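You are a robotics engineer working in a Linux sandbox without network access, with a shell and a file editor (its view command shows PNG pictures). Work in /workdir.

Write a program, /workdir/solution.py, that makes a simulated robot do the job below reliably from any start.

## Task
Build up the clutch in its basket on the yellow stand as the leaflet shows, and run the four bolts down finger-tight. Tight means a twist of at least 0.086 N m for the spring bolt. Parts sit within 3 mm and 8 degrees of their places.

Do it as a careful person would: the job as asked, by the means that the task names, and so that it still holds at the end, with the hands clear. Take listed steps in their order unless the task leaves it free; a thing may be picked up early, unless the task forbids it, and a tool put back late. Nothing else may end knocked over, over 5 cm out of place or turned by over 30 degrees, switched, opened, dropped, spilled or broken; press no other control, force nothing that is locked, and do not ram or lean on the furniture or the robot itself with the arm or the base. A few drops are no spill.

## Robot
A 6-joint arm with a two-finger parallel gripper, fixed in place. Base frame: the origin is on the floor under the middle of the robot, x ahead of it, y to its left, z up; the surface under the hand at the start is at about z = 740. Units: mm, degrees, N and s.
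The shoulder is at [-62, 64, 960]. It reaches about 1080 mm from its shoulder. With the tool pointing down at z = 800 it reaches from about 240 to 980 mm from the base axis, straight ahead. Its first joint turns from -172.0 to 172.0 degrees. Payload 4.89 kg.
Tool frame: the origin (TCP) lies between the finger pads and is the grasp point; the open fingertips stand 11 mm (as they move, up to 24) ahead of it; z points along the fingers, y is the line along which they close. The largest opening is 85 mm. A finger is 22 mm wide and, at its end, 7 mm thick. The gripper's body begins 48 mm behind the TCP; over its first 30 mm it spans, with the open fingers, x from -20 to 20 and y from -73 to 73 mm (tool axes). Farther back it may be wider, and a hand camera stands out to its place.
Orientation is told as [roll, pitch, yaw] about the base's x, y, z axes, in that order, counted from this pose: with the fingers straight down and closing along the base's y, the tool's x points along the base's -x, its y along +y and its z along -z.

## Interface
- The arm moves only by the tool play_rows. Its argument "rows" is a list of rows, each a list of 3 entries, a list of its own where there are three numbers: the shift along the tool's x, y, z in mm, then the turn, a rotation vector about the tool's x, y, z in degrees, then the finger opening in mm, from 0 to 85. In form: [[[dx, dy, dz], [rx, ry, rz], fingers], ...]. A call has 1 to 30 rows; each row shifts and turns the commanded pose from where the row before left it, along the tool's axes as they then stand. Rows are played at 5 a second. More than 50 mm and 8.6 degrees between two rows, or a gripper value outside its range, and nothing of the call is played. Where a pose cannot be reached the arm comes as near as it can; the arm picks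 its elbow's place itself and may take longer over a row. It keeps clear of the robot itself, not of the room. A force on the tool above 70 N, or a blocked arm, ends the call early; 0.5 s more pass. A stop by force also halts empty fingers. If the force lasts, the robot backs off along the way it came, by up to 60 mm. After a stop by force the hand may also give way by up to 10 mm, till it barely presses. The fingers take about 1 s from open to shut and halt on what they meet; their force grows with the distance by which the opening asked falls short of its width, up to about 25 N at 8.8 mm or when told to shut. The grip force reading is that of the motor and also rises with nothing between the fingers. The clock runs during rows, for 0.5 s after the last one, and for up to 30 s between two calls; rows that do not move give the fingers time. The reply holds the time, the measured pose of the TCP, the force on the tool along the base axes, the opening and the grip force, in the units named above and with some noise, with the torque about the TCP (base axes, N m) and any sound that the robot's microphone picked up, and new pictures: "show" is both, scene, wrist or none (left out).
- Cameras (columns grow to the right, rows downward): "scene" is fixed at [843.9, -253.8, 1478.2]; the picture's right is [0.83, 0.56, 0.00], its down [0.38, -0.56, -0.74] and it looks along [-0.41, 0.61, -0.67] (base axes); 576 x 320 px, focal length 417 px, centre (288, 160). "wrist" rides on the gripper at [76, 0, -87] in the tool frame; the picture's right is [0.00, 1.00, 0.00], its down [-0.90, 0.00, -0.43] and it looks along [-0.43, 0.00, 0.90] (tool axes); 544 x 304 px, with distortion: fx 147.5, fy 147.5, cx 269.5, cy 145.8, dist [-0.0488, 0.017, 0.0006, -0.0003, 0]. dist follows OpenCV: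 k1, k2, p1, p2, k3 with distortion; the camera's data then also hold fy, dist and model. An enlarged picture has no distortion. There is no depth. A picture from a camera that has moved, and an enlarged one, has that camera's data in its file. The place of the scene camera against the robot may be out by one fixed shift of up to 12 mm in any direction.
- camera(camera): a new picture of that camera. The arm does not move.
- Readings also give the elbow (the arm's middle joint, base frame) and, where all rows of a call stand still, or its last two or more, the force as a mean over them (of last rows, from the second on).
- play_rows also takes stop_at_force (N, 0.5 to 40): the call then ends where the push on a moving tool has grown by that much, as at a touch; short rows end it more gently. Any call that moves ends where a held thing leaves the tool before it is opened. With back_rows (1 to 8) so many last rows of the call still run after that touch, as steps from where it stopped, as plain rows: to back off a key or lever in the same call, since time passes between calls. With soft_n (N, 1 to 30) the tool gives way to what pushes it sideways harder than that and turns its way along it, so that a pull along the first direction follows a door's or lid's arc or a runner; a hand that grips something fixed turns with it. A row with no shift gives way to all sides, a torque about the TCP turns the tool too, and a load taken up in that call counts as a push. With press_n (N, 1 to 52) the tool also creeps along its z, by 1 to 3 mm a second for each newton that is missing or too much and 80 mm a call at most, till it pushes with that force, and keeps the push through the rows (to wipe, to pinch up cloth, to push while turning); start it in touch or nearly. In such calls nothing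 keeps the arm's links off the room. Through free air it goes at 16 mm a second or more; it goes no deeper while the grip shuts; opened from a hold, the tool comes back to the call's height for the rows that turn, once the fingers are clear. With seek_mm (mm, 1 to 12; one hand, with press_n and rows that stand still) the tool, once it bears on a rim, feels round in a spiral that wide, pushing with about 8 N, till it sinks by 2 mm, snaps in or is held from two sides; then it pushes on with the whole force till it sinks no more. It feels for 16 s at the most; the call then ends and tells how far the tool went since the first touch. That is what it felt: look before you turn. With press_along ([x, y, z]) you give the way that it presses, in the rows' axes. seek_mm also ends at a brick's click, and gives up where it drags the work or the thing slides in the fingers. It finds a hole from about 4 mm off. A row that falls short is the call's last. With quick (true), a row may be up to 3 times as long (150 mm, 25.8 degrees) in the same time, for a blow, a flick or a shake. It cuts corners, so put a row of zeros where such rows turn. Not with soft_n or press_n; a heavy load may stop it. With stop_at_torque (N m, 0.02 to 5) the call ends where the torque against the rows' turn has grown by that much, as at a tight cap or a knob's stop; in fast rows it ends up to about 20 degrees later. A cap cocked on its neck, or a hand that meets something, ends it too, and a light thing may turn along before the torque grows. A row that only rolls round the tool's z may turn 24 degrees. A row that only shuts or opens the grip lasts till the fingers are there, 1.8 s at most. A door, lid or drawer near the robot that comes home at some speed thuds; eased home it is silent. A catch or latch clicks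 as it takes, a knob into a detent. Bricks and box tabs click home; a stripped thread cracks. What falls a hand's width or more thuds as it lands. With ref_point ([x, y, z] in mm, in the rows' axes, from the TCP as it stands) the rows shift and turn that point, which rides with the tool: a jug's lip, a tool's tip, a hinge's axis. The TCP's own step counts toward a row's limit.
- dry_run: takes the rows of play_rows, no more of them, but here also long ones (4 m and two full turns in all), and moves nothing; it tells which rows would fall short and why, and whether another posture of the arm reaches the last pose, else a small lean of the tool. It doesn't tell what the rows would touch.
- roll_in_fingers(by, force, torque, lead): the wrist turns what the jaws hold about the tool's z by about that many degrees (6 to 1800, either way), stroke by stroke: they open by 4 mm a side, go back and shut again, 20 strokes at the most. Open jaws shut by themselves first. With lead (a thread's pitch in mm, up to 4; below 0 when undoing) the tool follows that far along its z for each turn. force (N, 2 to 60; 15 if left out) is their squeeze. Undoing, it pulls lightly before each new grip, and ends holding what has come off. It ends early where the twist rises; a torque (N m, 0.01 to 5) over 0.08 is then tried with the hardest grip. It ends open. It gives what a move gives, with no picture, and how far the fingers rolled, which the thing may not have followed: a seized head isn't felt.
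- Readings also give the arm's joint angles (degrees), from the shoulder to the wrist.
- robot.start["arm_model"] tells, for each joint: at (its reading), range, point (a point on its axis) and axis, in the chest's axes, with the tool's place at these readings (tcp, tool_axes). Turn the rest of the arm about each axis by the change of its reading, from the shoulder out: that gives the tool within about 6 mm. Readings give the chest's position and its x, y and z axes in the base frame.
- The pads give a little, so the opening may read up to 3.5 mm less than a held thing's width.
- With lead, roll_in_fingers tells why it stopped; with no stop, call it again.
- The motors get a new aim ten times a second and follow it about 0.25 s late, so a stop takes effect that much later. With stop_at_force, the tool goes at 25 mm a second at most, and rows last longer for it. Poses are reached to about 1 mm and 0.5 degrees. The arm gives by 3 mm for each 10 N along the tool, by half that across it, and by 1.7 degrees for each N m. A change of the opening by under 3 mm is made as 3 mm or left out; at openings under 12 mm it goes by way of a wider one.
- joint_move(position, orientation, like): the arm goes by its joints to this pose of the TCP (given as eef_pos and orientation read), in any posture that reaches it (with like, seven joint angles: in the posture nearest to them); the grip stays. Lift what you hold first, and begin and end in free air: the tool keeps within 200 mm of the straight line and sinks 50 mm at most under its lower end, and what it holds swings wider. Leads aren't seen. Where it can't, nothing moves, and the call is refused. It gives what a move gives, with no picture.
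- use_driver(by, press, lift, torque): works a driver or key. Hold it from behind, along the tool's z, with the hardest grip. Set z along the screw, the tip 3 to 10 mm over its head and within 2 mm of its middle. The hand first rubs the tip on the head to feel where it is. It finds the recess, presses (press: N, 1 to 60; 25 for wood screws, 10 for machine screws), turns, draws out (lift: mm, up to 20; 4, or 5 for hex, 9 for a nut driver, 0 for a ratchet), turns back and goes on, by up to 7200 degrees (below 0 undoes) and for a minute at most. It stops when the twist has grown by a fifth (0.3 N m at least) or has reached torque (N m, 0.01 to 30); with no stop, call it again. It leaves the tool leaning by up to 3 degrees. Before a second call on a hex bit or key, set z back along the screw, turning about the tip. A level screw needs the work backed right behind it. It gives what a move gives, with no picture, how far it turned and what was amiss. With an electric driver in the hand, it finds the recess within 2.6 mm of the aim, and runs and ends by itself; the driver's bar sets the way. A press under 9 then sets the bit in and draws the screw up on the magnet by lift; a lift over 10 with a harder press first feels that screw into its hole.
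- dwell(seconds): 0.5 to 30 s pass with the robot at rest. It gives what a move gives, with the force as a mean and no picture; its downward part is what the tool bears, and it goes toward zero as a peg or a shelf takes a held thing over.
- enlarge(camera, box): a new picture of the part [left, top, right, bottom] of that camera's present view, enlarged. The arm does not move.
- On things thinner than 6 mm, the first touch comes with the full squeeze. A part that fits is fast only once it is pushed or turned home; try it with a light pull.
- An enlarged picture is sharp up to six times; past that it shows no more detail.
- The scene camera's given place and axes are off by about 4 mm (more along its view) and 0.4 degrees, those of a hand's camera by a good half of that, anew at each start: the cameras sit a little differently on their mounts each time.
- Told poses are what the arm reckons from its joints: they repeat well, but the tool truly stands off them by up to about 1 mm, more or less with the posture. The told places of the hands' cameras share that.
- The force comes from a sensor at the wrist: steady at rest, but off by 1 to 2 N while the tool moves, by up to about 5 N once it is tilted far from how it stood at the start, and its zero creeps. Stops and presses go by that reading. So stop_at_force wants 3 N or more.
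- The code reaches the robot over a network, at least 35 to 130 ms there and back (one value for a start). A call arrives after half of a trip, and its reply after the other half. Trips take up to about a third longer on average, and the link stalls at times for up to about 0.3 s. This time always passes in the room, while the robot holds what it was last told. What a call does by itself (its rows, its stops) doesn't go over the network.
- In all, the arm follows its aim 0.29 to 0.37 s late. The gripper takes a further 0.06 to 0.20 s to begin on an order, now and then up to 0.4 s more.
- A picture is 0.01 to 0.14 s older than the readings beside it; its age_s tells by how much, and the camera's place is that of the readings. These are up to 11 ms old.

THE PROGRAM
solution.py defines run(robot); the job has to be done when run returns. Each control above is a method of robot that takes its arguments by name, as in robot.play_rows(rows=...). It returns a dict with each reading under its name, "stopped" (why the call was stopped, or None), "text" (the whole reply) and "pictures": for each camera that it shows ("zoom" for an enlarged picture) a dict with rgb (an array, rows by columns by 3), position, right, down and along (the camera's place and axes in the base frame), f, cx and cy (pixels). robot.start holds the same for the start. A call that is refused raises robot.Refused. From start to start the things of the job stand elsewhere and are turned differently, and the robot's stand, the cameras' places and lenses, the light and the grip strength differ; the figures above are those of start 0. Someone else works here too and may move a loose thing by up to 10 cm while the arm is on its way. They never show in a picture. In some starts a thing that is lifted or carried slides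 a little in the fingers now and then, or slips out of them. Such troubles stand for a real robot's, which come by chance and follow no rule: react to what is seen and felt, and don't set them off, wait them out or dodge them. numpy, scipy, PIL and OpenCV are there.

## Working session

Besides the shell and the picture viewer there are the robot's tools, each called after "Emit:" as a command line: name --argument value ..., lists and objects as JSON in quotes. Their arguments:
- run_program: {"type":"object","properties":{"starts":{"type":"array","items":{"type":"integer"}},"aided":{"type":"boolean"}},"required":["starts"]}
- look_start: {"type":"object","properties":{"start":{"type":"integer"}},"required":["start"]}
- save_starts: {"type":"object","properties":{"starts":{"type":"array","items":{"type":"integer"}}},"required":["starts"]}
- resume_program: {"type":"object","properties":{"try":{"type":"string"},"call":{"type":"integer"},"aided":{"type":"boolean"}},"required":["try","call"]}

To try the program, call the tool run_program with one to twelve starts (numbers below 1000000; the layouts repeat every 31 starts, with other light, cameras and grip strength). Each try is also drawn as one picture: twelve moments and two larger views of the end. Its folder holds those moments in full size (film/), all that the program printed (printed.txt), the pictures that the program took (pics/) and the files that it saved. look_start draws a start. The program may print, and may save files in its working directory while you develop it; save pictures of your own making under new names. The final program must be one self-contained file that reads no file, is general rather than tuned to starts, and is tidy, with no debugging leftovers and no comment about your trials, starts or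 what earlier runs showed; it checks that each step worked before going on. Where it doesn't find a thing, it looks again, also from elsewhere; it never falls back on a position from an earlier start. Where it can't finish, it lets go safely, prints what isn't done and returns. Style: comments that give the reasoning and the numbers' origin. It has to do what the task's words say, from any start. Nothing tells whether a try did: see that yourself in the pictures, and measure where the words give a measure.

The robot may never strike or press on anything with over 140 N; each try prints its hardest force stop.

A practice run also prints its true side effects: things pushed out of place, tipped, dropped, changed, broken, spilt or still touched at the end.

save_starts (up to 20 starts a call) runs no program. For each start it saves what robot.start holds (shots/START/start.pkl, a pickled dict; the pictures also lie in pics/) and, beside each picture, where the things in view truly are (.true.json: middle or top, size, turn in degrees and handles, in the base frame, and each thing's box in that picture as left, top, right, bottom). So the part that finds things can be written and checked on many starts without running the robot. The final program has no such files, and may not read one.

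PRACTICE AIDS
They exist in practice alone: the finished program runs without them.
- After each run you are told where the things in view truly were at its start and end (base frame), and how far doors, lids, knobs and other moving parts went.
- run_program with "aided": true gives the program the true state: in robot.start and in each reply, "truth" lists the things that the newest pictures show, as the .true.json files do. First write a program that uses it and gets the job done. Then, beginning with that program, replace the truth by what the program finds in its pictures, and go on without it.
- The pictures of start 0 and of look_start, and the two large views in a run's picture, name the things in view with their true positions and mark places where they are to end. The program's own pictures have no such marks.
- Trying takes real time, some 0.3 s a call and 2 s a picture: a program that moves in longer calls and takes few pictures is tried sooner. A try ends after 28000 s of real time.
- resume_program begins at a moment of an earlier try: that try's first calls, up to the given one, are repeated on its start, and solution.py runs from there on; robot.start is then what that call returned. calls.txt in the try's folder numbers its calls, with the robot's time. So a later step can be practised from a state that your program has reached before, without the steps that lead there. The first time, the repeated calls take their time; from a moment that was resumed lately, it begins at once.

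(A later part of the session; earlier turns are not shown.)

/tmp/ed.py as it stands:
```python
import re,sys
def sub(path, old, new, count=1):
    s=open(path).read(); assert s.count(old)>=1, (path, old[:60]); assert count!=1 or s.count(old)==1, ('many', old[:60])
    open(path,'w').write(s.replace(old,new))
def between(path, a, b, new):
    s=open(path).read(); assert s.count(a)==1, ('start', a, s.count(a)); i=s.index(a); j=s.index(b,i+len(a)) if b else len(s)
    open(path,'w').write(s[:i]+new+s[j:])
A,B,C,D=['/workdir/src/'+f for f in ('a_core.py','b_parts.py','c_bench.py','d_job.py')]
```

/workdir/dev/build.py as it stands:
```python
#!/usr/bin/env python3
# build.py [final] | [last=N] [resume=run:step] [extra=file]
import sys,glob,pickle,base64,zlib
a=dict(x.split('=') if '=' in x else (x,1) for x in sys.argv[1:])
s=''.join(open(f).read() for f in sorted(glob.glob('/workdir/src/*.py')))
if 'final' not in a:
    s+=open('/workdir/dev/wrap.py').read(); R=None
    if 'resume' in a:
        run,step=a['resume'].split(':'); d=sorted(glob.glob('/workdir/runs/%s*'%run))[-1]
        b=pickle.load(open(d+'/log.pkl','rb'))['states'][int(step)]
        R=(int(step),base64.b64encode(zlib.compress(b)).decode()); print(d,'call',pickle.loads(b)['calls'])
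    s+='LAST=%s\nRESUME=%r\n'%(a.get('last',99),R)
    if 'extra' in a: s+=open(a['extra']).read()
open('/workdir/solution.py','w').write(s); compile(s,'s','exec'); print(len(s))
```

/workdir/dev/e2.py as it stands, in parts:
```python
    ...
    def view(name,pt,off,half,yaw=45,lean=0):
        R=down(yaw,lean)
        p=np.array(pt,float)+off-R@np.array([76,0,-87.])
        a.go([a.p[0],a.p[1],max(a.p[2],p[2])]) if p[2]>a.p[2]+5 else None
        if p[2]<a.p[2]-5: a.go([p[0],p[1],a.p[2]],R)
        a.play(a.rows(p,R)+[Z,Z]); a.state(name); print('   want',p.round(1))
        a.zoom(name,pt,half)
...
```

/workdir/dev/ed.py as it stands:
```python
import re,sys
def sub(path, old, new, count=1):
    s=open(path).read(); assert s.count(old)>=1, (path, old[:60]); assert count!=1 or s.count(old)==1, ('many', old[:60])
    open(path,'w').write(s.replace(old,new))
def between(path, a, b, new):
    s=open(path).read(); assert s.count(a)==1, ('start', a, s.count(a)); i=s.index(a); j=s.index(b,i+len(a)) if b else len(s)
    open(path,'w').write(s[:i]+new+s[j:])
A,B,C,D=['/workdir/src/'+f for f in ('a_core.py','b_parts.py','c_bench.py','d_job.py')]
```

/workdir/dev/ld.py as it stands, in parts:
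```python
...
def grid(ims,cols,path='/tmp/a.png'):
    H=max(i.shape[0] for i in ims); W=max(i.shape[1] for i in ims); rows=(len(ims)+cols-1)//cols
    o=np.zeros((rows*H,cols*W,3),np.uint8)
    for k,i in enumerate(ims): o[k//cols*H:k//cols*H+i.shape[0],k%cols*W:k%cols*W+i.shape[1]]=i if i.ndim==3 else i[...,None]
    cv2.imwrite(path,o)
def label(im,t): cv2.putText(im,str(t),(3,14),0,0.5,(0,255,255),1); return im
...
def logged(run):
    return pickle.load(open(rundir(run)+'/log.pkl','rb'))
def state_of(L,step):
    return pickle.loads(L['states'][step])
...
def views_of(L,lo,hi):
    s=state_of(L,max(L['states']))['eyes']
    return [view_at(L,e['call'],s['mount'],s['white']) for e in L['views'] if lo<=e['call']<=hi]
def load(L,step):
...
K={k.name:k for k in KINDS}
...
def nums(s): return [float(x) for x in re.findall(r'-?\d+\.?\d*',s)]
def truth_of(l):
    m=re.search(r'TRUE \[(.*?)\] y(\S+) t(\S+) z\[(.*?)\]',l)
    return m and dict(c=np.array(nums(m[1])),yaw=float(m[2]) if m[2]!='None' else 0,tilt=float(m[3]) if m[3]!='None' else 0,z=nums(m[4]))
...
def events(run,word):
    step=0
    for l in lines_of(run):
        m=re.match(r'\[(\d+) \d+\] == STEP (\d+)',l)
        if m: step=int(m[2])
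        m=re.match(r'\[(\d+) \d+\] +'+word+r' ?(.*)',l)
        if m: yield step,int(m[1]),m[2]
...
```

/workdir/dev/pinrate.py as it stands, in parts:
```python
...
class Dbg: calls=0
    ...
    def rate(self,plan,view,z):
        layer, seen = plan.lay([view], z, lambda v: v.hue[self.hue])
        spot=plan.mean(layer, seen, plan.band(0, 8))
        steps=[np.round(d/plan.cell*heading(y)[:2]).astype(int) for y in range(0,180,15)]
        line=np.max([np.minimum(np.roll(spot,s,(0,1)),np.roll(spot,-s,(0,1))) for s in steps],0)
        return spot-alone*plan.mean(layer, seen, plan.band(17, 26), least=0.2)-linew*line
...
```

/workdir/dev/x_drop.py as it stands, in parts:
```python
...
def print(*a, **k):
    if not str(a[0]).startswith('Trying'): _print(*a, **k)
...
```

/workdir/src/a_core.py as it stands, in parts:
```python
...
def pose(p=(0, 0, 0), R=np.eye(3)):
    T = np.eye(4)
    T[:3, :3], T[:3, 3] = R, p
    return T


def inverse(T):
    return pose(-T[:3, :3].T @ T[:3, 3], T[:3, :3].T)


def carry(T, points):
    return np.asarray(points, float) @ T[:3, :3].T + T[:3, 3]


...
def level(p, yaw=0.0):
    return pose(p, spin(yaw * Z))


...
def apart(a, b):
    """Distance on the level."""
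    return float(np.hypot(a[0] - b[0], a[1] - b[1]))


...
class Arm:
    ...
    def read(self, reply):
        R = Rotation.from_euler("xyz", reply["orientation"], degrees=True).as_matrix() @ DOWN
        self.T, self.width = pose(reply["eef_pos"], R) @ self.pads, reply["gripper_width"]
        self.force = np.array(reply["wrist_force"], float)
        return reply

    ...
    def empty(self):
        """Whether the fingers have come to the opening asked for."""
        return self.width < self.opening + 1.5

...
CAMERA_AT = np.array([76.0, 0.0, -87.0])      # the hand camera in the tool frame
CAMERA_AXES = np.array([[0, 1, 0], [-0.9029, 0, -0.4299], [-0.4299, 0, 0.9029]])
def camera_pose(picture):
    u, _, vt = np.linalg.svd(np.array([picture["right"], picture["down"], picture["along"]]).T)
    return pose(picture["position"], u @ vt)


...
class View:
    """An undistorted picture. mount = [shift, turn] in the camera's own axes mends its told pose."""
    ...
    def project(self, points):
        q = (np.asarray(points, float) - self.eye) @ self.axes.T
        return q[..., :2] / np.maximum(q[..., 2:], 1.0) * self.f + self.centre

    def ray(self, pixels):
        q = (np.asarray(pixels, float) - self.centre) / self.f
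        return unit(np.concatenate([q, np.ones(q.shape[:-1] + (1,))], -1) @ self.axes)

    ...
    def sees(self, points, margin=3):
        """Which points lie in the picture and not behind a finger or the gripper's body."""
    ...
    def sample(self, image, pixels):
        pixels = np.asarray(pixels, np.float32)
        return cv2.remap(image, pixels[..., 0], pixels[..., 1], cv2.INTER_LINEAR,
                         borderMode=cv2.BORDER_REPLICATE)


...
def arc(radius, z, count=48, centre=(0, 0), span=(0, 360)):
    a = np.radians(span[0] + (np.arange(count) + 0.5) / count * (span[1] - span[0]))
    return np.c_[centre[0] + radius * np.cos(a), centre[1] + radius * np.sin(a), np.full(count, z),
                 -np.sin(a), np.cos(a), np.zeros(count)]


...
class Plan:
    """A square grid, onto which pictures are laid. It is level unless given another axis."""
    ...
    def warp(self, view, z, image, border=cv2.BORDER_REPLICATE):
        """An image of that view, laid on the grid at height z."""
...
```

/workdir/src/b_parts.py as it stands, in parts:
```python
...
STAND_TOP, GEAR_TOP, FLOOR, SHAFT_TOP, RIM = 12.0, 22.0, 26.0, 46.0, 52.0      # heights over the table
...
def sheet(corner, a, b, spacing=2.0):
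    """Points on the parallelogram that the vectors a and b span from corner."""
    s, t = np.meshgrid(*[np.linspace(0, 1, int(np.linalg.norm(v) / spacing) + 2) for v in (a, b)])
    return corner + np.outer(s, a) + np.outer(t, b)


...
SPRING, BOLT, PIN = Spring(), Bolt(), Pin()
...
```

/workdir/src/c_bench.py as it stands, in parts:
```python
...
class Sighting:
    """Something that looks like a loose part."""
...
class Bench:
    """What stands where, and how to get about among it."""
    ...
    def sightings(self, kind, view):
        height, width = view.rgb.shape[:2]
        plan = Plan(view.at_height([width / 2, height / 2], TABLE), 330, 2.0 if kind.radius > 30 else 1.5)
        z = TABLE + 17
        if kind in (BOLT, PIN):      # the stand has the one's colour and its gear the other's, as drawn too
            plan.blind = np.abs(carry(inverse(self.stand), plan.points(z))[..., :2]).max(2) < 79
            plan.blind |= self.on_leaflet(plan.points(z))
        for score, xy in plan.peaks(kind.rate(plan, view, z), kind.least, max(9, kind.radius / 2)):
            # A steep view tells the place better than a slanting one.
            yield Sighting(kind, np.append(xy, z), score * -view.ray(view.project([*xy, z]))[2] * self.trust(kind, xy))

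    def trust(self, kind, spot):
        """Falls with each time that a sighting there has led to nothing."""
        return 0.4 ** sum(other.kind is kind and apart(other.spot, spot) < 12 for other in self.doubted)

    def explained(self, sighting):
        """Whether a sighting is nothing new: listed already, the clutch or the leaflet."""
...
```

View /workdir/dev/sheet.png

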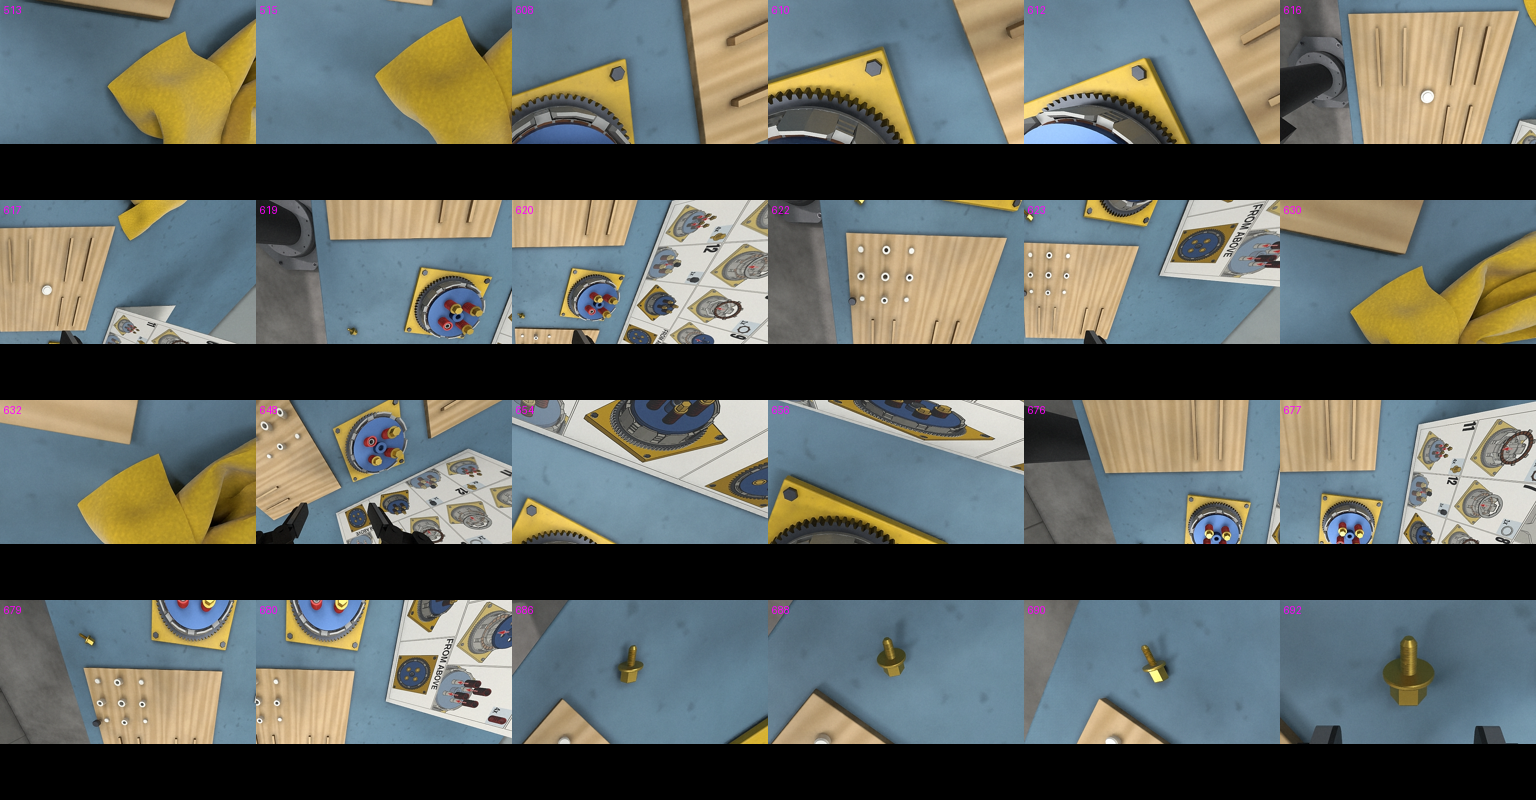

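```bash
cd /workdir; cat runs/045_start159/pics/619_zoom.json | head -c 600; echo; cat dev/ld.py; cat dev/t_spot.py | head -50
```

```text
{"position": [392.7, 244.8, 1068.6], "right": [0.6899, 0.724, 0.0001], "down": [0.6534, -0.6225, 0.4307], "along": [0.3119, -0.2972, -0.9025], "f": 314.9, "cx": 241.0, "cy": 260.1, "age_s": 0.092}
import glob,pickle,os
exec(''.join(open(f).read() for f in sorted(glob.glob('/workdir/src/*.py'))))
np.set_printoptions(suppress=True,precision=2,linewidth=160)
def rundir(run): return '/workdir/runs/'+run if os.path.isdir('/workdir/runs/'+run) else sorted(glob.glob('/workdir/runs/%s*'%run))[-1]
def show(T): return '%s yaw %.2f tilt %.2f'%(T[:3,3].round(2),yaw_of(T),tilt_of(T))
def draw(v,E,s=1,col=(0,255,0),im=None):
    if im is None: im=cv2.resize(v.rgb[:,:,::-1],None,fx=s,fy=s,interpolation=cv2.INTER_CUBIC)
    if len(E):
        for (u,w),ok in zip(v.project(E[:,:3]),v.sees(E[:,:3])):
            if abs(u)<5e3 and abs(w)<5e3: cv2.circle(im,(int((u+.5)*s),int((w+.5)*s)),1 if s>1 else 0,col if ok else (255,0,255),-1)
    return im
def grid(ims,cols,path='/tmp/a.png'):
    H=max(i.shape[0] for i in ims); W=max(i.shape[1] for i in ims); rows=(len(ims)+cols-1)//cols
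    o=np.zeros((rows*H,cols*W,3),np.uint8)
    for k,i in enumerate(ims): o[k//cols*H:k//cols*H+i.shape[0],k%cols*W:k%cols*W+i.shape[1]]=i if i.ndim==3 else i[...,None]
    cv2.imwrite(path,o)
def label(im,t): cv2.putText(im,str(t),(3,14),0,0.5,(0,255,255),1); return im
def data(name):
    return pickle.load(open('/workdir/runs/%s/log.pkl'%name,'rb'))
def view_of(e,mount=np.zeros(6),white=np.ones(3)): return View(e["pic"],mount,white,e["hand"],e["opening"])
SETS=['008_start%d'%s for s in (3,4,8,9,10,13)]
def truth_pose(t):
    return level([t['centre'][0],t['centre'][1],t['foot_top_z'][0]],t['yaw'])
def offline_cal(d):
    b=[t for t in d['known'] if t['name']=='clutch basket'][0]
    views=[view_of(e) for e in d['log'] if e['name'][:3]=='cal']; E=np.vstack([STAND_EDGES,SHAFT_EDGES])
    x=np.r_[np.zeros(6),b['centre'][:2],740,b['yaw']]
    for reach in (14,8,5,3,2,2):
        M=[]
        for v in views:
            v.mend(x[:6]); W=placed(level(x[6:9],x[9]),E); s=v.sees(W[:,:3]); t,n,f=find_edges(v,W[s],reach); M.append((v,E[s][f,:3],t[f],n[f]))
        def res(x):
            o=[x[:3]/3,x[3:6]/.3]
            for v,P,t,n in M: v.mend(x[:6]); o.append(((v.project(carry(level(x[6:9],x[9]),P))-t)*n).sum(1))
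            return np.concatenate(o)
        r=least_squares(res,x,loss='cauchy',f_scale=max(.4,reach/6)); x=r.x
    v=views[0]; v.mend(x[:6]); B=level(x[6:9],x[9])
    white=np.median(v.sample(v.smooth,v.project(carry(B,arc(30,26)[:,:3]))[None])[0],0)
    return x[:6],B,white
def logged(run):
    return pickle.load(open(rundir(run)+'/log.pkl','rb'))
def state_of(L,step):
    return pickle.loads(L['states'][step])
def view_at(L,call,mount=np.zeros(6),white=np.ones(3)):
    e=[e for e in L['views'] if e['call']<=call][-1]; told=e['told']
    return View(dict(rgb=cv2.imdecode(e['png'],1),f=e['f'],cx=e['centre'][0],cy=e['centre'][1],position=told[:3,3],right=told[:3,0],down=told[:3,1],along=told[:3,2]),mount,white,e['hand'],e['opening'])
def views_of(L,lo,hi):
    s=state_of(L,max(L['states']))['eyes']
    return [view_at(L,e['call'],s['mount'],s['white']) for e in L['views'] if lo<=e['call']<=hi]
def load(L,step):
    d=pickle.loads(L['states'][step]); K={k.name: k for k in KINDS}
    job, arm, eyes, bench, hand=[c.__new__(c) for c in (Job, Arm, Eyes, Bench, Hand)]
    for o, k in ((job,'job'), (arm,'arm'), (eyes,'eyes'), (bench,'bench'), (hand,'hand')): o.__dict__.update(d[k])
    for k in ('loose', 'doubted'): setattr(bench, k, [Sighting(K[n], s, c) for n, s, c in getattr(bench, k)])
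    bench.fitted=[(K[n], T) for n, T in bench.fitted]; bench.fixed=np.float64(bench.fixed)
    hand.homes={K[n]: T for n, T in getattr(hand,'homes',{}).items()}; arm.pads=getattr(arm,'pads',np.eye(4))
    eyes.arm=arm; bench.arm=hand.arm=job.arm=arm; bench.eyes=hand.eyes=job.eyes=eyes; hand.bench=job.bench=bench; job.hand=hand
    return job
def bgr(v,s=1): return cv2.resize(v.rgb[:,:,::-1],None,fx=s,fy=s,interpolation=cv2.INTER_CUBIC)
import re
K={k.name:k for k in KINDS}
def runs_of(*pre): return [os.path.basename(d) for p in pre for d in sorted(glob.glob('/workdir/runs/%s_start*'%p), key=lambda d:int(d.split('start')[-1])) if os.path.exists(d+'/log.pkl')]
def lines_of(run):
    d='/workdir/runs/%s/'%run
    return open(d+('log.txt' if os.path.exists(d+'log.txt') else 'printed.txt')).read().split('\n')
def nums(s): return [float(x) for x in re.findall(r'-?\d+\.?\d*',s)]
def truth_of(l):
    m=re.search(r'TRUE \[(.*?)\] y(\S+) t(\S+) z\[(.*?)\]',l)
    return m and dict(c=np.array(nums(m[1])),yaw=float(m[2]) if m[2]!='None' else 0,tilt=float(m[3]) if m[3]!='None' else 0,z=nums(m[4]))
def last_views(L,call,n):
    s=state_of(L,max(L['states']))['eyes']
    return [view_at(L,e['call'],s['mount'],s['white']) for e in L['views'] if e['call']<=call][-n:] if 0 else [view_at(L,c,s['mount'],s['white']) for c in [e['call'] for e in L['views'] if e['call']<=call][-n:]]
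def events(run,word):
    step=0
    for l in lines_of(run):
        m=re.match(r'\[(\d+) \d+\] == STEP (\d+)',l)
        if m: step=int(m[2])
        m=re.match(r'\[(\d+) \d+\] +'+word+r' ?(.*)',l)
        if m: yield step,int(m[1]),m[2]
def case_view(c):
    e=c['e']; told=e['told']
    return View(dict(rgb=cv2.imdecode(e['png'],1),f=e['f'],cx=e['centre'][0],cy=e['centre'][1],position=told[:3,3],right=told[:3,0],down=told[:3,1],along=told[:3,2]),c['eyes']['mount'],c['eyes']['white'],e['hand'],e['opening'])
def nominal(c):
    n=nums(c['grip']); p=np.array(n[-4:-1]); a=np.radians(n[-1])*(1 if p[0]>0.65 and n[-1]>3 else 0)
    z=np.array([-np.sin(a),0,-np.cos(a)]); return pose(p,np.array([Y,np.cross(z,Y),z]).T)
exec(open('/workdir/dev/ld.py').read())
import time,types
C=pickle.load(open('/workdir/dev/cal.pkl','rb')); ims=[]
NM={'thrust washer':WASHER,'clutch hub':HUB,'friction plate':FRICTION,'steel plate':STEEL,'pressure plate':PLATE,'clutch spring':SPRING,'spring bolt':BOLT,'lifter pin':PIN}
for s in SETS:
    d=data(s); m,B,w=C[s]; V=[view_of(e,m,w) for e in d['log'] if e['name'][:3]=='sur']
    arm=Arm(types.SimpleNamespace(start=d['start'])); b=Bench(arm,None); b.stand=b.frame=B; t0=time.time()
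    b.find_furniture(V); t1=time.time()
    b.list_parts(V)
    print(s,'%.1f %.1f'%(t1-t0,time.time()-t1),end=' ')
    for k in KINDS:
        print(k.name[:3],' '.join('%d/%d'%(100*x.score,min([apart(x.spot,t['centre']) for t in d['known'] if NM.get(t['name']) is k]+[999])) for x in b.loose if x.kind is k),end=' | ')
    print()
    F=b.frame; gx,gy=np.meshgrid(np.arange(-480,500,1.5),np.arange(330,-300,-1.5)); P=carry(F,np.dstack([gx,gy,gx*0+17]))
    o=np.zeros(P.shape,np.float32); best=np.full(gx.shape,1e9)
    for v in V:
        dist=np.linalg.norm(P-v.eye,axis=2); ok=v.sees(P,0)&(dist<best); o[ok]=v.sample(v.rgb,v.project(P))[ok]; best[ok]=dist[ok]
    im=o[:,:,::-1].astype(np.uint8).copy(); px=lambda p:(int((carry(inverse(F),p)[0]+480)/1.5),int((330-carry(inverse(F),p)[1])/1.5))
    for p in b.leaflet[:57]: cv2.circle(im,px(p),1,(0,0,255),-1)
    for x in b.loose: cv2.circle(im,px(x.spot),int(x.kind.radius/1.5+3),(0,255,0),1); cv2.putText(im,x.kind.name[:2]+'%d'%(x.score*100),px(x.spot),0,.4,(255,0,255),1)
    ims.append(im)
grid(ims,3)
```

```bash
cd /workdir; cat > dev/off159.py <<'E'
exec(open('/workdir/dev/ld.py').read())
import json,sys
from PIL import Image
def pv(run,n,white=np.ones(3)):
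    f='/workdir/runs/%s/pics/%03d_zoom'%(run,n); d=json.load(open(f+'.json')); d['rgb']=np.array(Image.open(f+'.png').convert('RGB'))
    told=camera_pose(d); hand=told@inverse(pose(CAMERA_AT,CAMERA_AXES.T))
    return View(d,np.zeros(6),white,hand,85.)
def nums_of(run): return [int(os.path.basename(f)[:-9]) for f in sorted(glob.glob('/workdir/runs/%s/pics/*_zoom.png'%run))]
def white_of(run,stand):
    v=pv(run,nums_of(run)[1]); return np.median(v.sample(v.smooth,v.project(carry(stand,arc(25,FLOOR)[None,:,:3])))[0],axis=0)
if __name__=='__main__':
    run='045_start159'; S=level([588,292,740],-51); w=white_of(run,S); print(w)
    b=Bench(None,None); b.stand=S; b.frame=level([588,292,740],-44); b.leaflet=np.empty((0,3))
    ns=nums_of(run); ims=[]
    for n in ns:
        v=pv(run,n,w)
        if abs(v.eye[2]-1070)<4 and n>200:
            s=sorted(b.sightings(BOLT,v),key=lambda s:-s.score)
            plan=Plan(np.array([478.,90,740]),60,1.5); r=BOLT.rate(plan,v,757)
            print(n,[(x.spot[:2].round().tolist(),round(x.score,2)) for x in s],'real %.2f'%r[25:55,25:55].max())
            p=v.project([478.,90,750]).astype(int)
            if v.sees(np.array([[478.,90,750]]))[0]:
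                P=Plan(np.array([478.,90,740]),40,.4); a=P.warp(v,750,v.smooth)[:,:,::-1]; g=P.warp(v,750,v.hue['gold'])
                ims+=[label(np.uint8(a).copy(),n),np.uint8(255*g)]
    grid(ims,8,'/workdir/dev/sheet.png')
E
python3 dev/off159.py
```

```text
[192.25 193.75 191.72]
262 [] real 0.00
263 [([357.0, 646.0], np.float64(0.76))] real 0.00
265 [([494.0, 97.0], np.float64(0.5)), ([778.0, 325.0], np.float64(0.25))] real 0.57
266 [([779.0, 333.0], np.float64(0.58)), ([693.0, 438.0], np.float64(0.56)), ([777.0, 399.0], np.float64(0.54)), ([717.0, 391.0], np.float64(0.44)), ([894.0, 339.0], np.float64(0.4)), ([860.0, 369.0], np.float64(0.4)), ([815.0, 301.0], np.float64(0.33))] real 0.00
268 [([703.0, 64.0], np.float64(0.89)), ([631.0, -26.0], np.float64(0.88)), ([573.0, -8.0], np.float64(0.7))] real 0.00
269 [([702.0, 64.0], np.float64(0.87)), ([813.0, 304.0], np.float64(0.54)), ([860.0, 373.0], np.float64(0.48)), ([776.0, 333.0], np.float64(0.42))] real 0.00
271 [] real 0.00
272 [] real 0.00
522 [] real 0.00
523 [] real 0.00
525 [] real 0.00
526 [([845.0, 671.0], np.float64(0.41))] real 0.00
528 [([816.0, 302.0], np.float64(0.49)), ([776.0, 329.0], np.float64(0.42)), ([572.0, -9.0], np.float64(0.4)), ([494.0, 99.0], np.float64(0.25))] real 0.32
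529 [([869.0, 320.0], np.float64(0.68)), ([685.0, 437.0], np.float64(0.67)), ([758.0, 392.0], np.float64(0.65)), ([776.0, 334.0], np.float64(0.63)), ([824.0, 361.0], np.float64(0.48)), ([716.0, 389.0], np.float64(0.45)), ([815.0, 299.0], np.float64(0.39))] real 0.00
531 [([569.0, -8.0], np.float64(0.46))] real 0.00
532 [] real 0.00
616 [([319.0, 643.0], np.float64(0.69))] real 0.00
617 [] real 0.00
619 [([492.0, 96.0], np.float64(0.61)), ([654.0, 338.0], np.float64(0.42)), ([655.0, 338.0], np.float64(0.42)), ([684.0, 300.0], np.float64(0.4))] real 0.70
620 [([779.0, 333.0], np.float64(0.51)), ([698.0, 438.0], np.float64(0.5)), ([787.0, 400.0], np.float64(0.46)), ([715.0, 396.0], np.float64(0.4)), ([880.0, 372.0], np.float64(0.34)), ([653.0, 336.0], np.float64(0.31)), ([815.0, 301.0], np.float64(0.31)), ([653.0, 337.0], np.float64(0.31)), ([653.0, 339.0], np.float64(0.31)), ([655.0, 336.0], np.float64(0.31)), ([655.0, 337.0], np.float64(0.3)), ([655.0, 339.0], np.float64(0.3)), ([683.0, 300.0], np.float64(0.29)), ([683.0, 301.0], np.float64(0.29)), ([685.0, 301.0], np.float64(0.29)), ([667.0, 595.0], np.float64(0.17))] real 0.53
622 [] real 0.07
623 [([496.0, 93.0], np.float64(0.41))] real 0.42
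625 [] real 0.00
626 [] real 0.00
673 [] real 0.00
674 [] real 0.00
676 [([714.0, 394.0], np.float64(0.58))] real 0.00
677 [([695.0, 428.0], np.float64(0.64)), ([715.0, 391.0], np.float64(0.39))] real 0.00
679 [([497.0, 96.0], np.float64(0.49))] real 0.56
680 [([754.0, 405.0], np.float64(0.61)), ([864.0, 343.0], np.float64(0.59)), ([775.0, 337.0], np.float64(0.59)), ([823.0, 379.0], np.float64(0.57)), ([715.0, 391.0], np.float64(0.55)), ([814.0, 301.0], np.float64(0.49))] real 0.00
682 [] real 0.00
683 [] real 0.00
```

View /workdir/dev/sheet.png

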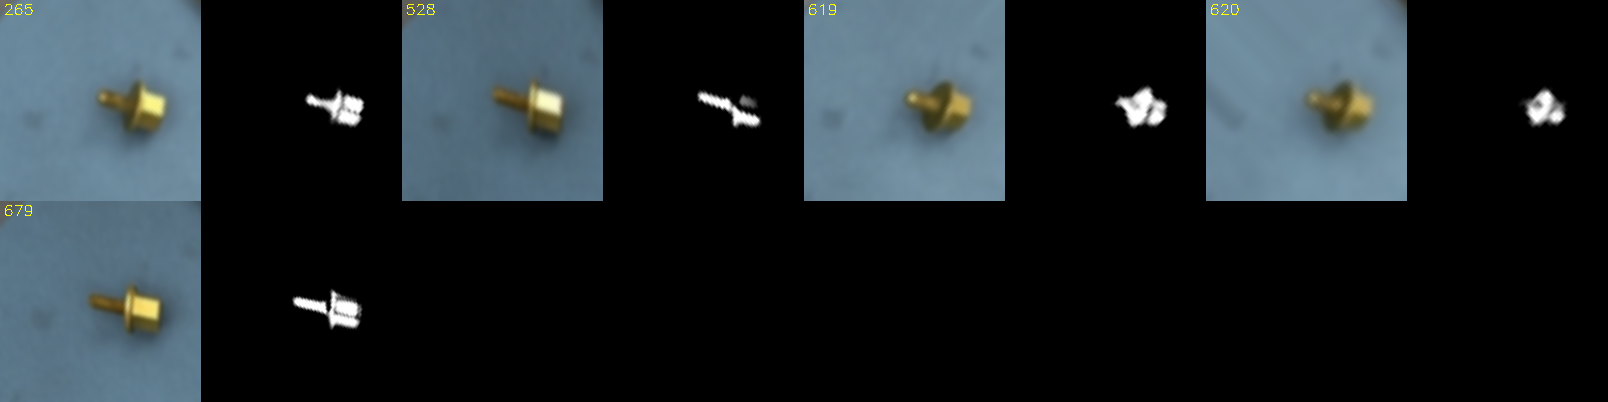

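```bash
cd /workdir; mkdir -p dev/src_bak8; cp src/*.py dev/src_bak8/; cat > dev/ev_cut.py <<'E'
exec(open('/workdir/dev/ld.py').read())
from multiprocessing import Pool
def one(run):
    try:
        L=logged(run)
        if 11 not in L['states'] or 10 not in L['states']: return None
        job=load(L,11); b=job.bench
        V=views_of(L,state_of(L,10)['calls']+1,state_of(L,11)['calls'])[-8:]
        if len(V)<8: return None
        T=[(K['bolt'] if ' bolt ' in ' '+l else PIN if 'lifter' in l else SPRING, truth_of(l), nums(l.split('->')[1].split('TRUE')[0])) for s,c,l in events(run,'locate') if s>10]
        real=[(k,np.array(n[5:7])) for k,t,n in T if n[8]>=0.47]
        out=[]
        S={k:[(s,v) for v in V for s in b.sightings(k,v)] for k in (SPRING,BOLT,PIN)}
        for f in (1,0.5):
            b.loose=[]
            for k in (SPRING,BOLT,PIN):
                ss=[Sighting(k,s.spot,s.score*(1 if v.sees(s.spot+arc(16,0,8)[:,:3]).all() else f)) for s,v in S[k]]
                for s in sorted(ss,key=lambda s:-s.score):
                    if sum(x.kind is k for x in b.loose)<k.count and not b.explained(s): b.loose.append(s)
            out.append([(x.kind.name[:4],x.spot[:2].round().tolist(),round(x.score,2),bool(any(k is x.kind and apart(p,x.spot)<20 for k,p in real))) for x in b.loose])
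        return run,out,19 in L['states']
    except Exception as e: return None
runs=[os.path.basename(d) for d in sorted(glob.glob('/workdir/runs/*_start*')) if os.path.exists(d+'/log.pkl')]
with Pool(4) as p: R=[r for r in p.map(one,runs) if r]
print(len(R)); tot=[0,0]
for run,(a,b),full in R:
    if full: tot[0]+=sum(not x[3] for x in a); tot[1]+=sum(not x[3] for x in b)
    da=[x for x in a if not any(x[0]==y[0] and apart(x[1],y[1])<15 for y in b)]; db=[x for x in b if not any(x[0]==y[0] and apart(x[1],y[1])<15 for y in a)]
    if da or db: print(run,full,'old',[(x[0],x[1],float(x[2]),x[3]) for x in da],'new',[(x[0],x[1],float(x[2]),x[3]) for x in db])
print('false listed old/new',tot)
E
nproc; time python3 dev/ev_cut.py
```

```text
2
54
017_start11 True old [('spri', [519.0, 511.0], 0.85, True)] new [('spri', [442.0, 617.0], 0.75, True)]
018_start10 True old [('bolt', [-59.0, 655.0], 0.77, False)] new [('bolt', [391.0, 372.0], 0.51, True)]
019_start18 False old [('bolt', [-74.0, 483.0], 0.61, False)] new [('bolt', [658.0, 226.0], 0.59, True)]
019_start3 True old [('bolt', [-368.0, 417.0], 0.68, False)] new [('bolt', [101.0, 683.0], 0.47, True)]
020_start1 True old [('spri', [841.0, 424.0], 0.71, True)] new [('spri', [598.0, 400.0], 0.63, True)]
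020_start4 True old [('bolt', [317.0, 646.0], 0.62, False)] new [('bolt', [632.0, -18.0], 0.48, True)]
028_start8 True old [('bolt', [-32.0, 592.0], 0.29, False)] new [('bolt', [193.0, 484.0], 0.28, True)]
035_start103 True old [('bolt', [-58.0, 653.0], 0.78, False)] new [('bolt', [270.0, 478.0], 0.4, False)]
035_start104 True old [('spri', [520.0, 509.0], 0.87, True)] new [('spri', [443.0, 613.0], 0.76, True)]
035_start109 True old [('bolt', [44.0, 654.0], 0.67, False)] new [('bolt', [475.0, 397.0], 0.49, True)]
false listed old/new [13, 8]
real	0m31.540s
user	0m50.739s
sys	0m7.069s
```

```bash
cd /workdir; python3 - <<'E'
exec(open('/workdir/dev/ed.py').read())
sub(C,'''            # A steep view tells the place better than a slanting one.
            yield Sighting(kind, np.append(xy, z), score * -view.ray(view.project([*xy, z]))[2] * self.trust(kind, xy))
''','''            spot = np.append(xy, z)
            if kind is BOLT and not view.sees(spot + arc(16, 0, 8)[:, :3]).all():
                score /= 2      # at the picture's edge it may be the corner of a larger yellow thing
            # A steep view tells the place better than a slanting one.
            yield Sighting(kind, spot, score * -view.ray(view.project(spot))[2] * self.trust(kind, spot))
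''')
E
(echo "SALT=11; EVERY=2; STEPS=(2,3,4,5,6,7,8,9,11,12,13,14,15,16,17,18,19); WAY=True; TRIES=16"; cat dev/faults.py) > dev/x_way.py; python3 dev/build.py extra=dev/x_way.py
```

```text
120708
```

Emit:
run_program --starts '[194,196,200,203,207,210]' --aided true

```text
start 194: the program ran to its end; ended at 3411 s after 1476 calls; force stops 0; side effects: te boot tipped; te boot was pushed out of place; picture: runs/046_start194/film.png
truly, at the start (base frame, mm): clutch basket middle [46.0, 633.0, 766.0], turned 46.0 degrees; thrust washer middle [-123.0, 417.0, 758.0], turned 37.0 degrees; clutch hub middle [21.0, 409.0, 772.0], turned -43.0 degrees; friction plate middle [-138.0, 312.0, 758.0], turned 37.0 degrees; steel plate middle [356.0, 789.0, 758.0], turned 35.0 degrees; friction plate middle [-228.0, 432.0, 758.0], turned 37.0 degrees; steel plate middle [269.0, 911.0, 758.0], turned 35.0 degrees; friction plate middle [-108.0, 522.0, 758.0], turned 37.0 degrees; pressure plate middle [171.0, 832.0, 760.0], turned 38.0 degrees; lifter pin middle [254.0, 693.0, 756.0], turned -56.0 degrees; clutch spring middle [429.0, 850.0, 748.0], turned -56.0 degrees; clutch spring middle [150.0, 564.0, 752.0], turned 80.0 degrees; clutch spring middle [133.0, 522.0, 752.0], turned 107.0 degrees; clutch spring middle [328.0, 696.0, 761.0], turned 68.0 degrees; spring bolt middle [259.0, 752.0, 759.0], turned 180.0 degrees; spring bolt middle [321.0, 636.0, 750.0], turned 170.0 degrees
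truly, at the end (base frame, mm): clutch basket middle [46.0, 633.0, 766.0], turned 46.0 degrees; clutch hub middle [46.0, 634.0, 791.0], turned -44.0 degrees; friction plate middle [46.0, 634.0, 783.0], turned -44.0 degrees; friction plate middle [46.0, 634.0, 778.0], turned -44.0 degrees; pressure plate middle [46.0, 633.0, 796.0], turned 46.0 degrees; lifter pin middle [46.0, 633.0, 806.0], turned -103.0 degrees; clutch spring middle [45.0, 660.0, 805.0], turned 47.0 degrees; clutch spring middle [71.0, 634.0, 805.0], turned -134.0 degrees; clutch spring middle [47.0, 608.0, 805.0], turned 136.0 degrees; clutch spring middle [20.0, 633.0, 805.0], turned 0.0 degrees; spring bolt middle [45.0, 660.0, 816.0], turned -64.0 degrees; spring bolt middle [20.0, 633.0, 816.0], turned -5.0 degrees; spring bolt middle [46.0, 608.0, 816.0], turned 37.0 degrees; leaflet middle [-162.0, 819.0, 873.0], turned 48.0 degrees; parts board middle [251.0, 807.0, 752.0], turned 35.0 degrees; parts board middle [-123.0, 417.0, 750.0], turned 37.0 degrees
GAVE UP 18 no bolt is where one was seen

start 196: the program ran to its end; ended at 1115 s after 352 calls; force stops 0; side effects: none; picture: runs/046_start196/film.png
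truly, at the start (base frame, mm): clutch basket middle [356.0, 536.0, 766.0], turned -5.0 degrees; thrust washer middle [78.0, 480.0, 758.0], turned 0.0 degrees; clutch hub middle [242.0, 345.0, 771.0], turned -157.0 degrees; friction plate middle [3.0, 404.0, 758.0], turned 0.0 degrees; steel plate middle [707.0, 415.0, 758.0], turned 0.0 degrees; friction plate middle [3.0, 554.0, 758.0], turned 0.0 degrees; steel plate middle [707.0, 565.0, 758.0], turned 0.0 degrees; friction plate middle [153.0, 555.0, 758.0], turned 0.0 degrees; pressure plate middle [557.0, 565.0, 760.0], turned 0.0 degrees; lifter pin middle [774.0, 491.0, 760.0], turned 161.0 degrees; clutch spring middle [570.0, 318.0, 748.0], turned 80.0 degrees; clutch spring middle [467.0, 468.0, 752.0], turned 84.0 degrees; clutch spring middle [473.0, 336.0, 752.0], turned -114.0 degrees; clutch spring middle [802.0, 436.0, 748.0], turned -91.0 degrees; spring bolt middle [605.0, 415.0, 764.0], turned 0.0 degrees; spring bolt middle [609.0, 480.0, 759.0], turned -170.0 degrees
truly, at the end (base frame, mm): clutch basket middle [356.0, 536.0, 766.0], turned -5.0 degrees; thrust washer middle [355.0, 536.0, 767.0], turned -36.0 degrees; clutch hub middle [303.0, 449.0, 790.0], turned 168.0 degrees; friction plate middle [3.0, 404.0, 758.0], turned 0.0 degrees; steel plate middle [707.0, 415.0, 758.0], turned 0.0 degrees; friction plate middle [3.0, 554.0, 758.0], turned 0.0 degrees; steel plate middle [707.0, 565.0, 758.0], turned 0.0 degrees; friction plate middle [153.0, 555.0, 758.0], turned 0.0 degrees; pressure plate middle [557.0, 565.0, 760.0], turned 0.0 degrees; lifter pin middle [774.0, 491.0, 760.0], turned 161.0 degrees; clutch spring middle [570.0, 318.0, 748.0], turned 80.0 degrees; clutch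 spring middle [467.0, 468.0, 752.0], turned 84.0 degrees; clutch spring middle [473.0, 336.0, 752.0], turned -114.0 degrees; clutch spring middle [802.0, 436.0, 748.0], turned -91.0 degrees; spring bolt middle [605.0, 415.0, 764.0], turned 0.0 degrees; spring bolt middle [609.0, 480.0, 759.0], turned -170.0 degrees
Stopped: no hub is where one was seen. Not done: fit the hub, fit a friction plate, fit a steel plate, fit a friction plate, fit a steel plate, fit a friction plate, fit the pressure plate, find the small parts, fit a spring, fit a spring, fit a spring, fit a spring, fit a bolt and run it down, fit a bolt and run it down, fit a bolt and run it down, fit a bolt and run it down, fit the lifter pin.

start 200: the program ran to its end; ended at 3150 s after 1275 calls; force stops 0; side effects: none; picture: runs/046_start200/film.png
truly, at the start (base frame, mm): clutch basket middle [420.0, 370.0, 766.0], turned 0.0 degrees; thrust washer middle [150.0, 338.0, 758.0], turned -3.0 degrees; clutch hub middle [305.0, 214.0, 771.0], turned -94.0 degrees; friction plate middle [72.0, 267.0, 758.0], turned -3.0 degrees; steel plate middle [757.0, 265.0, 758.0], turned 0.0 degrees; friction plate middle [79.0, 416.0, 758.0], turned -3.0 degrees; steel plate middle [757.0, 415.0, 758.0], turned 0.0 degrees; friction plate middle [229.0, 409.0, 758.0], turned -3.0 degrees; pressure plate middle [607.0, 415.0, 760.0], turned 0.0 degrees; lifter pin middle [607.0, 265.0, 762.0], turned 0.0 degrees; clutch spring middle [778.0, 511.0, 748.0], turned -7.0 degrees; clutch spring middle [440.0, 200.0, 752.0], turned 110.0 degrees; clutch spring middle [458.0, 522.0, 752.0], turned 133.0 degrees; clutch spring middle [655.0, 217.0, 761.0], turned 0.0 degrees; spring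 bolt middle [616.0, 333.0, 759.0], turned 140.0 degrees; spring bolt middle [657.0, 161.0, 750.0], turned -97.0 degrees
truly, at the end (base frame, mm): clutch basket middle [420.0, 370.0, 766.0], turned 0.0 degrees; friction plate middle [420.0, 370.0, 783.0], turned -44.0 degrees; friction plate middle [420.0, 370.0, 778.0], turned -90.0 degrees; pressure plate middle [420.0, 369.0, 796.0], turned -3.0 degrees; lifter pin middle [420.0, 369.0, 806.0], turned -11.0 degrees; clutch spring middle [439.0, 387.0, 805.0], turned -2.0 degrees; clutch spring middle [403.0, 388.0, 805.0], turned 133.0 degrees; clutch spring middle [438.0, 351.0, 805.0], turned -50.0 degrees; clutch spring middle [401.0, 351.0, 805.0], turned 27.0 degrees; spring bolt middle [401.0, 352.0, 816.0], turned -147.0 degrees; spring bolt middle [403.0, 389.0, 816.0], turned -19.0 degrees; spring bolt middle [439.0, 387.0, 816.0], turned 38.0 degrees; spring bolt middle [438.0, 350.0, 816.0], turned 46.0 degrees; leaflet middle [441.0, 660.0, 873.0], turned 1.0 degrees; parts board middle [682.0, 340.0, 752.0], turned 0.0 degrees; parts board middle [150.0, 338.0, 750.0], turned -3.0 degrees

start 203: the program ran to its end; ended at 3043 s after 1338 calls; force stops 0; side effects: cl spring0 on the floor; picture: runs/046_start203/film.png
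truly, at the start (base frame, mm): clutch basket middle [-16.0, 674.0, 766.0], turned 34.0 degrees; thrust washer middle [-129.0, 423.0, 758.0], turned 45.0 degrees; clutch hub middle [63.0, 455.0, 771.0], turned 51.0 degrees; friction plate middle [-129.0, 317.0, 758.0], turned 45.0 degrees; steel plate middle [348.0, 793.0, 758.0], turned 45.0 degrees; friction plate middle [-235.0, 423.0, 758.0], turned 45.0 degrees; steel plate middle [242.0, 899.0, 758.0], turned 45.0 degrees; friction plate middle [-129.0, 529.0, 758.0], turned 45.0 degrees; pressure plate middle [136.0, 793.0, 760.0], turned 45.0 degrees; lifter pin middle [273.0, 702.0, 760.0], turned 133.0 degrees; clutch spring middle [394.0, 701.0, 748.0], turned -127.0 degrees; clutch spring middle [96.0, 565.0, 752.0], turned -165.0 degrees; clutch spring middle [186.0, 589.0, 752.0], turned -152.0 degrees; clutch spring middle [220.0, 762.0, 761.0], turned 153.0 degrees; spring bolt middle [291.0, 736.0, 759.0], turned -99.0 degrees; spring bolt middle [208.0, 721.0, 764.0], turned 45.0 degrees
truly, at the end (base frame, mm): clutch basket middle [-16.0, 674.0, 766.0], turned 34.0 degrees; friction plate middle [-16.0, 674.0, 783.0], turned 124.0 degrees; pressure plate middle [-16.0, 673.0, 796.0], turned 124.0 degrees; lifter pin middle [-16.0, 673.0, 806.0], turned 178.0 degrees; clutch spring middle [-42.0, 678.0, 805.0], turned -60.0 degrees; clutch spring middle [-11.0, 698.0, 805.0], turned -146.0 degrees; clutch spring middle [-21.0, 647.0, 805.0], turned 159.0 degrees; spring bolt middle [-42.0, 678.0, 816.0], turned 100.0 degrees; spring bolt middle [-21.0, 648.0, 816.0], turned 25.0 degrees; spring bolt middle [9.0, 668.0, 816.0], turned -74.0 degrees; spring bolt middle [-11.0, 699.0, 816.0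], turned -62.0 degrees; leaflet middle [-195.0, 782.0, 873.0], turned 44.0 degrees; parts board middle [-129.0, 423.0, 750.0], turned 45.0 degrees; parts board middle [242.0, 793.0, 752.0], turned 45.0 degrees
GAVE UP 14 no spring is in sight

start 207: the program ran to its end; ended at 2205 s after 830 calls; force stops 0; side effects: none; picture: runs/046_start207/film.png
truly, at the start (base frame, mm): clutch basket middle [6.0, 644.0, 766.0], turned 49.0 degrees; thrust washer middle [-130.0, 415.0, 758.0], turned 44.0 degrees; clutch hub middle [39.0, 402.0, 772.0], turned -40.0 degrees; friction plate middle [-132.0, 309.0, 758.0], turned 44.0 degrees; steel plate middle [354.0, 799.0, 758.0], turned 46.0 degrees; friction plate middle [-236.0, 417.0, 758.0], turned 44.0 degrees; steel plate middle [246.0, 903.0, 758.0], turned 46.0 degrees; friction plate middle [-129.0, 521.0, 758.0], turned 44.0 degrees; pressure plate middle [141.0, 796.0, 760.0], turned 46.0 degrees; lifter pin middle [249.0, 691.0, 762.0], turned 46.0 degrees; clutch spring middle [287.0, 838.0, 761.0], turned -59.0 degrees; clutch spring middle [131.0, 576.0, 752.0], turned 118.0 degrees; clutch spring middle [136.0, 490.0, 752.0], turned 95.0 degrees; clutch spring middle [327.0, 720.0, 761.0], turned -67.0 degrees; spring bolt middle [407.0, 698.0, 750.0], turned -142.0 degrees; spring bolt middle [340.0, 673.0, 751.0], turned -89.0 degrees
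truly, at the end (base frame, mm): clutch basket middle [6.0, 644.0, 766.0], turned 49.0 degrees; friction plate middle [5.0, 644.0, 783.0], turned -40.0 degrees; pressure plate middle [6.0, 644.0, 796.0], turned 49.0 degrees; lifter pin middle [6.0, 644.0, 806.0], turned 38.0 degrees; clutch spring middle [-20.0, 642.0, 805.0], turned -117.0 degrees; clutch spring middle [3.0, 670.0, 805.0], turned 139.0 degrees; clutch spring middle [31.0, 646.0, 805.0], turned -24.0 degrees; clutch spring middle [8.0, 618.0, 805.0], turned -63.0 degrees; spring bolt middle [31.0, 646.0, 816.0], turned -13.0 degrees; spring bolt middle [-20.0, 642.0, 816.0], turned -132.0 degrees; spring bolt middle [8.0, 618.0, 816.0], turned 83.0 degrees; spring bolt middle [3.0, 670.0, 816.0], turned 126.0 degrees; leaflet middle [-160.0, 832.0, 873.0], turned 48.0 degrees; parts board middle [-130.0, 415.0, 750.0], turned 44.0 degrees; parts board middle [247.0, 798.0, 752.0], turned 46.0 degrees

start 210: the program ran to its end; ended at 3262 s after 1295 calls; force stops 0; side effects: none; picture: runs/046_start210/film.png
truly, at the start (base frame, mm): clutch basket middle [635.0, 59.0, 766.0], turned -44.0 degrees; thrust washer middle [422.0, 204.0, 758.0], turned -45.0 degrees; clutch hub middle [387.0, 72.0, 772.0], turned -48.0 degrees; friction plate middle [316.0, 204.0, 758.0], turned -45.0 degrees; steel plate middle [793.0, -277.0, 758.0], turned -45.0 degrees; friction plate middle [422.0, 310.0, 758.0], turned -45.0 degrees; steel plate middle [899.0, -171.0, 758.0], turned -45.0 degrees; friction plate middle [528.0, 204.0, 758.0], turned -45.0 degrees; pressure plate middle [793.0, -65.0, 760.0], turned -45.0 degrees; lifter pin middle [687.0, -171.0, 762.0],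 turned -45.0 degrees; clutch spring middle [803.0, -161.0, 761.0], turned -148.0 degrees; clutch spring middle [518.0, -95.0, 752.0], turned 108.0 degrees; clutch spring middle [668.0, -122.0, 761.0], turned -10.0 degrees; clutch spring middle [929.0, -354.0, 752.0], turned 16.0 degrees; spring bolt middle [751.0, -206.0, 759.0], turned -8.0 degrees; spring bolt middle [721.0, -137.0, 764.0], turned -45.0 degrees
truly, at the end (base frame, mm): clutch basket middle [635.0, 59.0, 766.0], turned -44.0 degrees; friction plate middle [635.0, 59.0, 783.0], turned -134.0 degrees; pressure plate middle [635.0, 59.0, 796.0], turned -44.0 degrees; lifter pin middle [635.0, 59.0, 806.0], turned -51.0 degrees; clutch spring middle [635.0, 33.0, 804.0], turned 138.0 degrees; clutch spring middle [635.0, 84.0, 805.0], turned 128.0 degrees; clutch spring middle [609.0, 58.0, 804.0], turned -44.0 degrees; clutch spring middle [660.0, 59.0, 805.0], turned 62.0 degrees; spring bolt middle [609.0, 59.0, 815.0], turned -155.0 degrees; spring bolt middle [661.0, 59.0, 816.0], turned 23.0 degrees; spring bolt middle [635.0, 33.0, 815.0], turned -133.0 degrees; spring bolt middle [635.0, 85.0, 816.0], turned -4.0 degrees; leaflet middle [799.0, 225.0, 873.0], turned -41.0 degrees; parts board middle [422.0, 204.0, 750.0], turned -45.0 degrees; parts board middle [793.0, -171.0, 752.0], turned -45.0 degrees
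```

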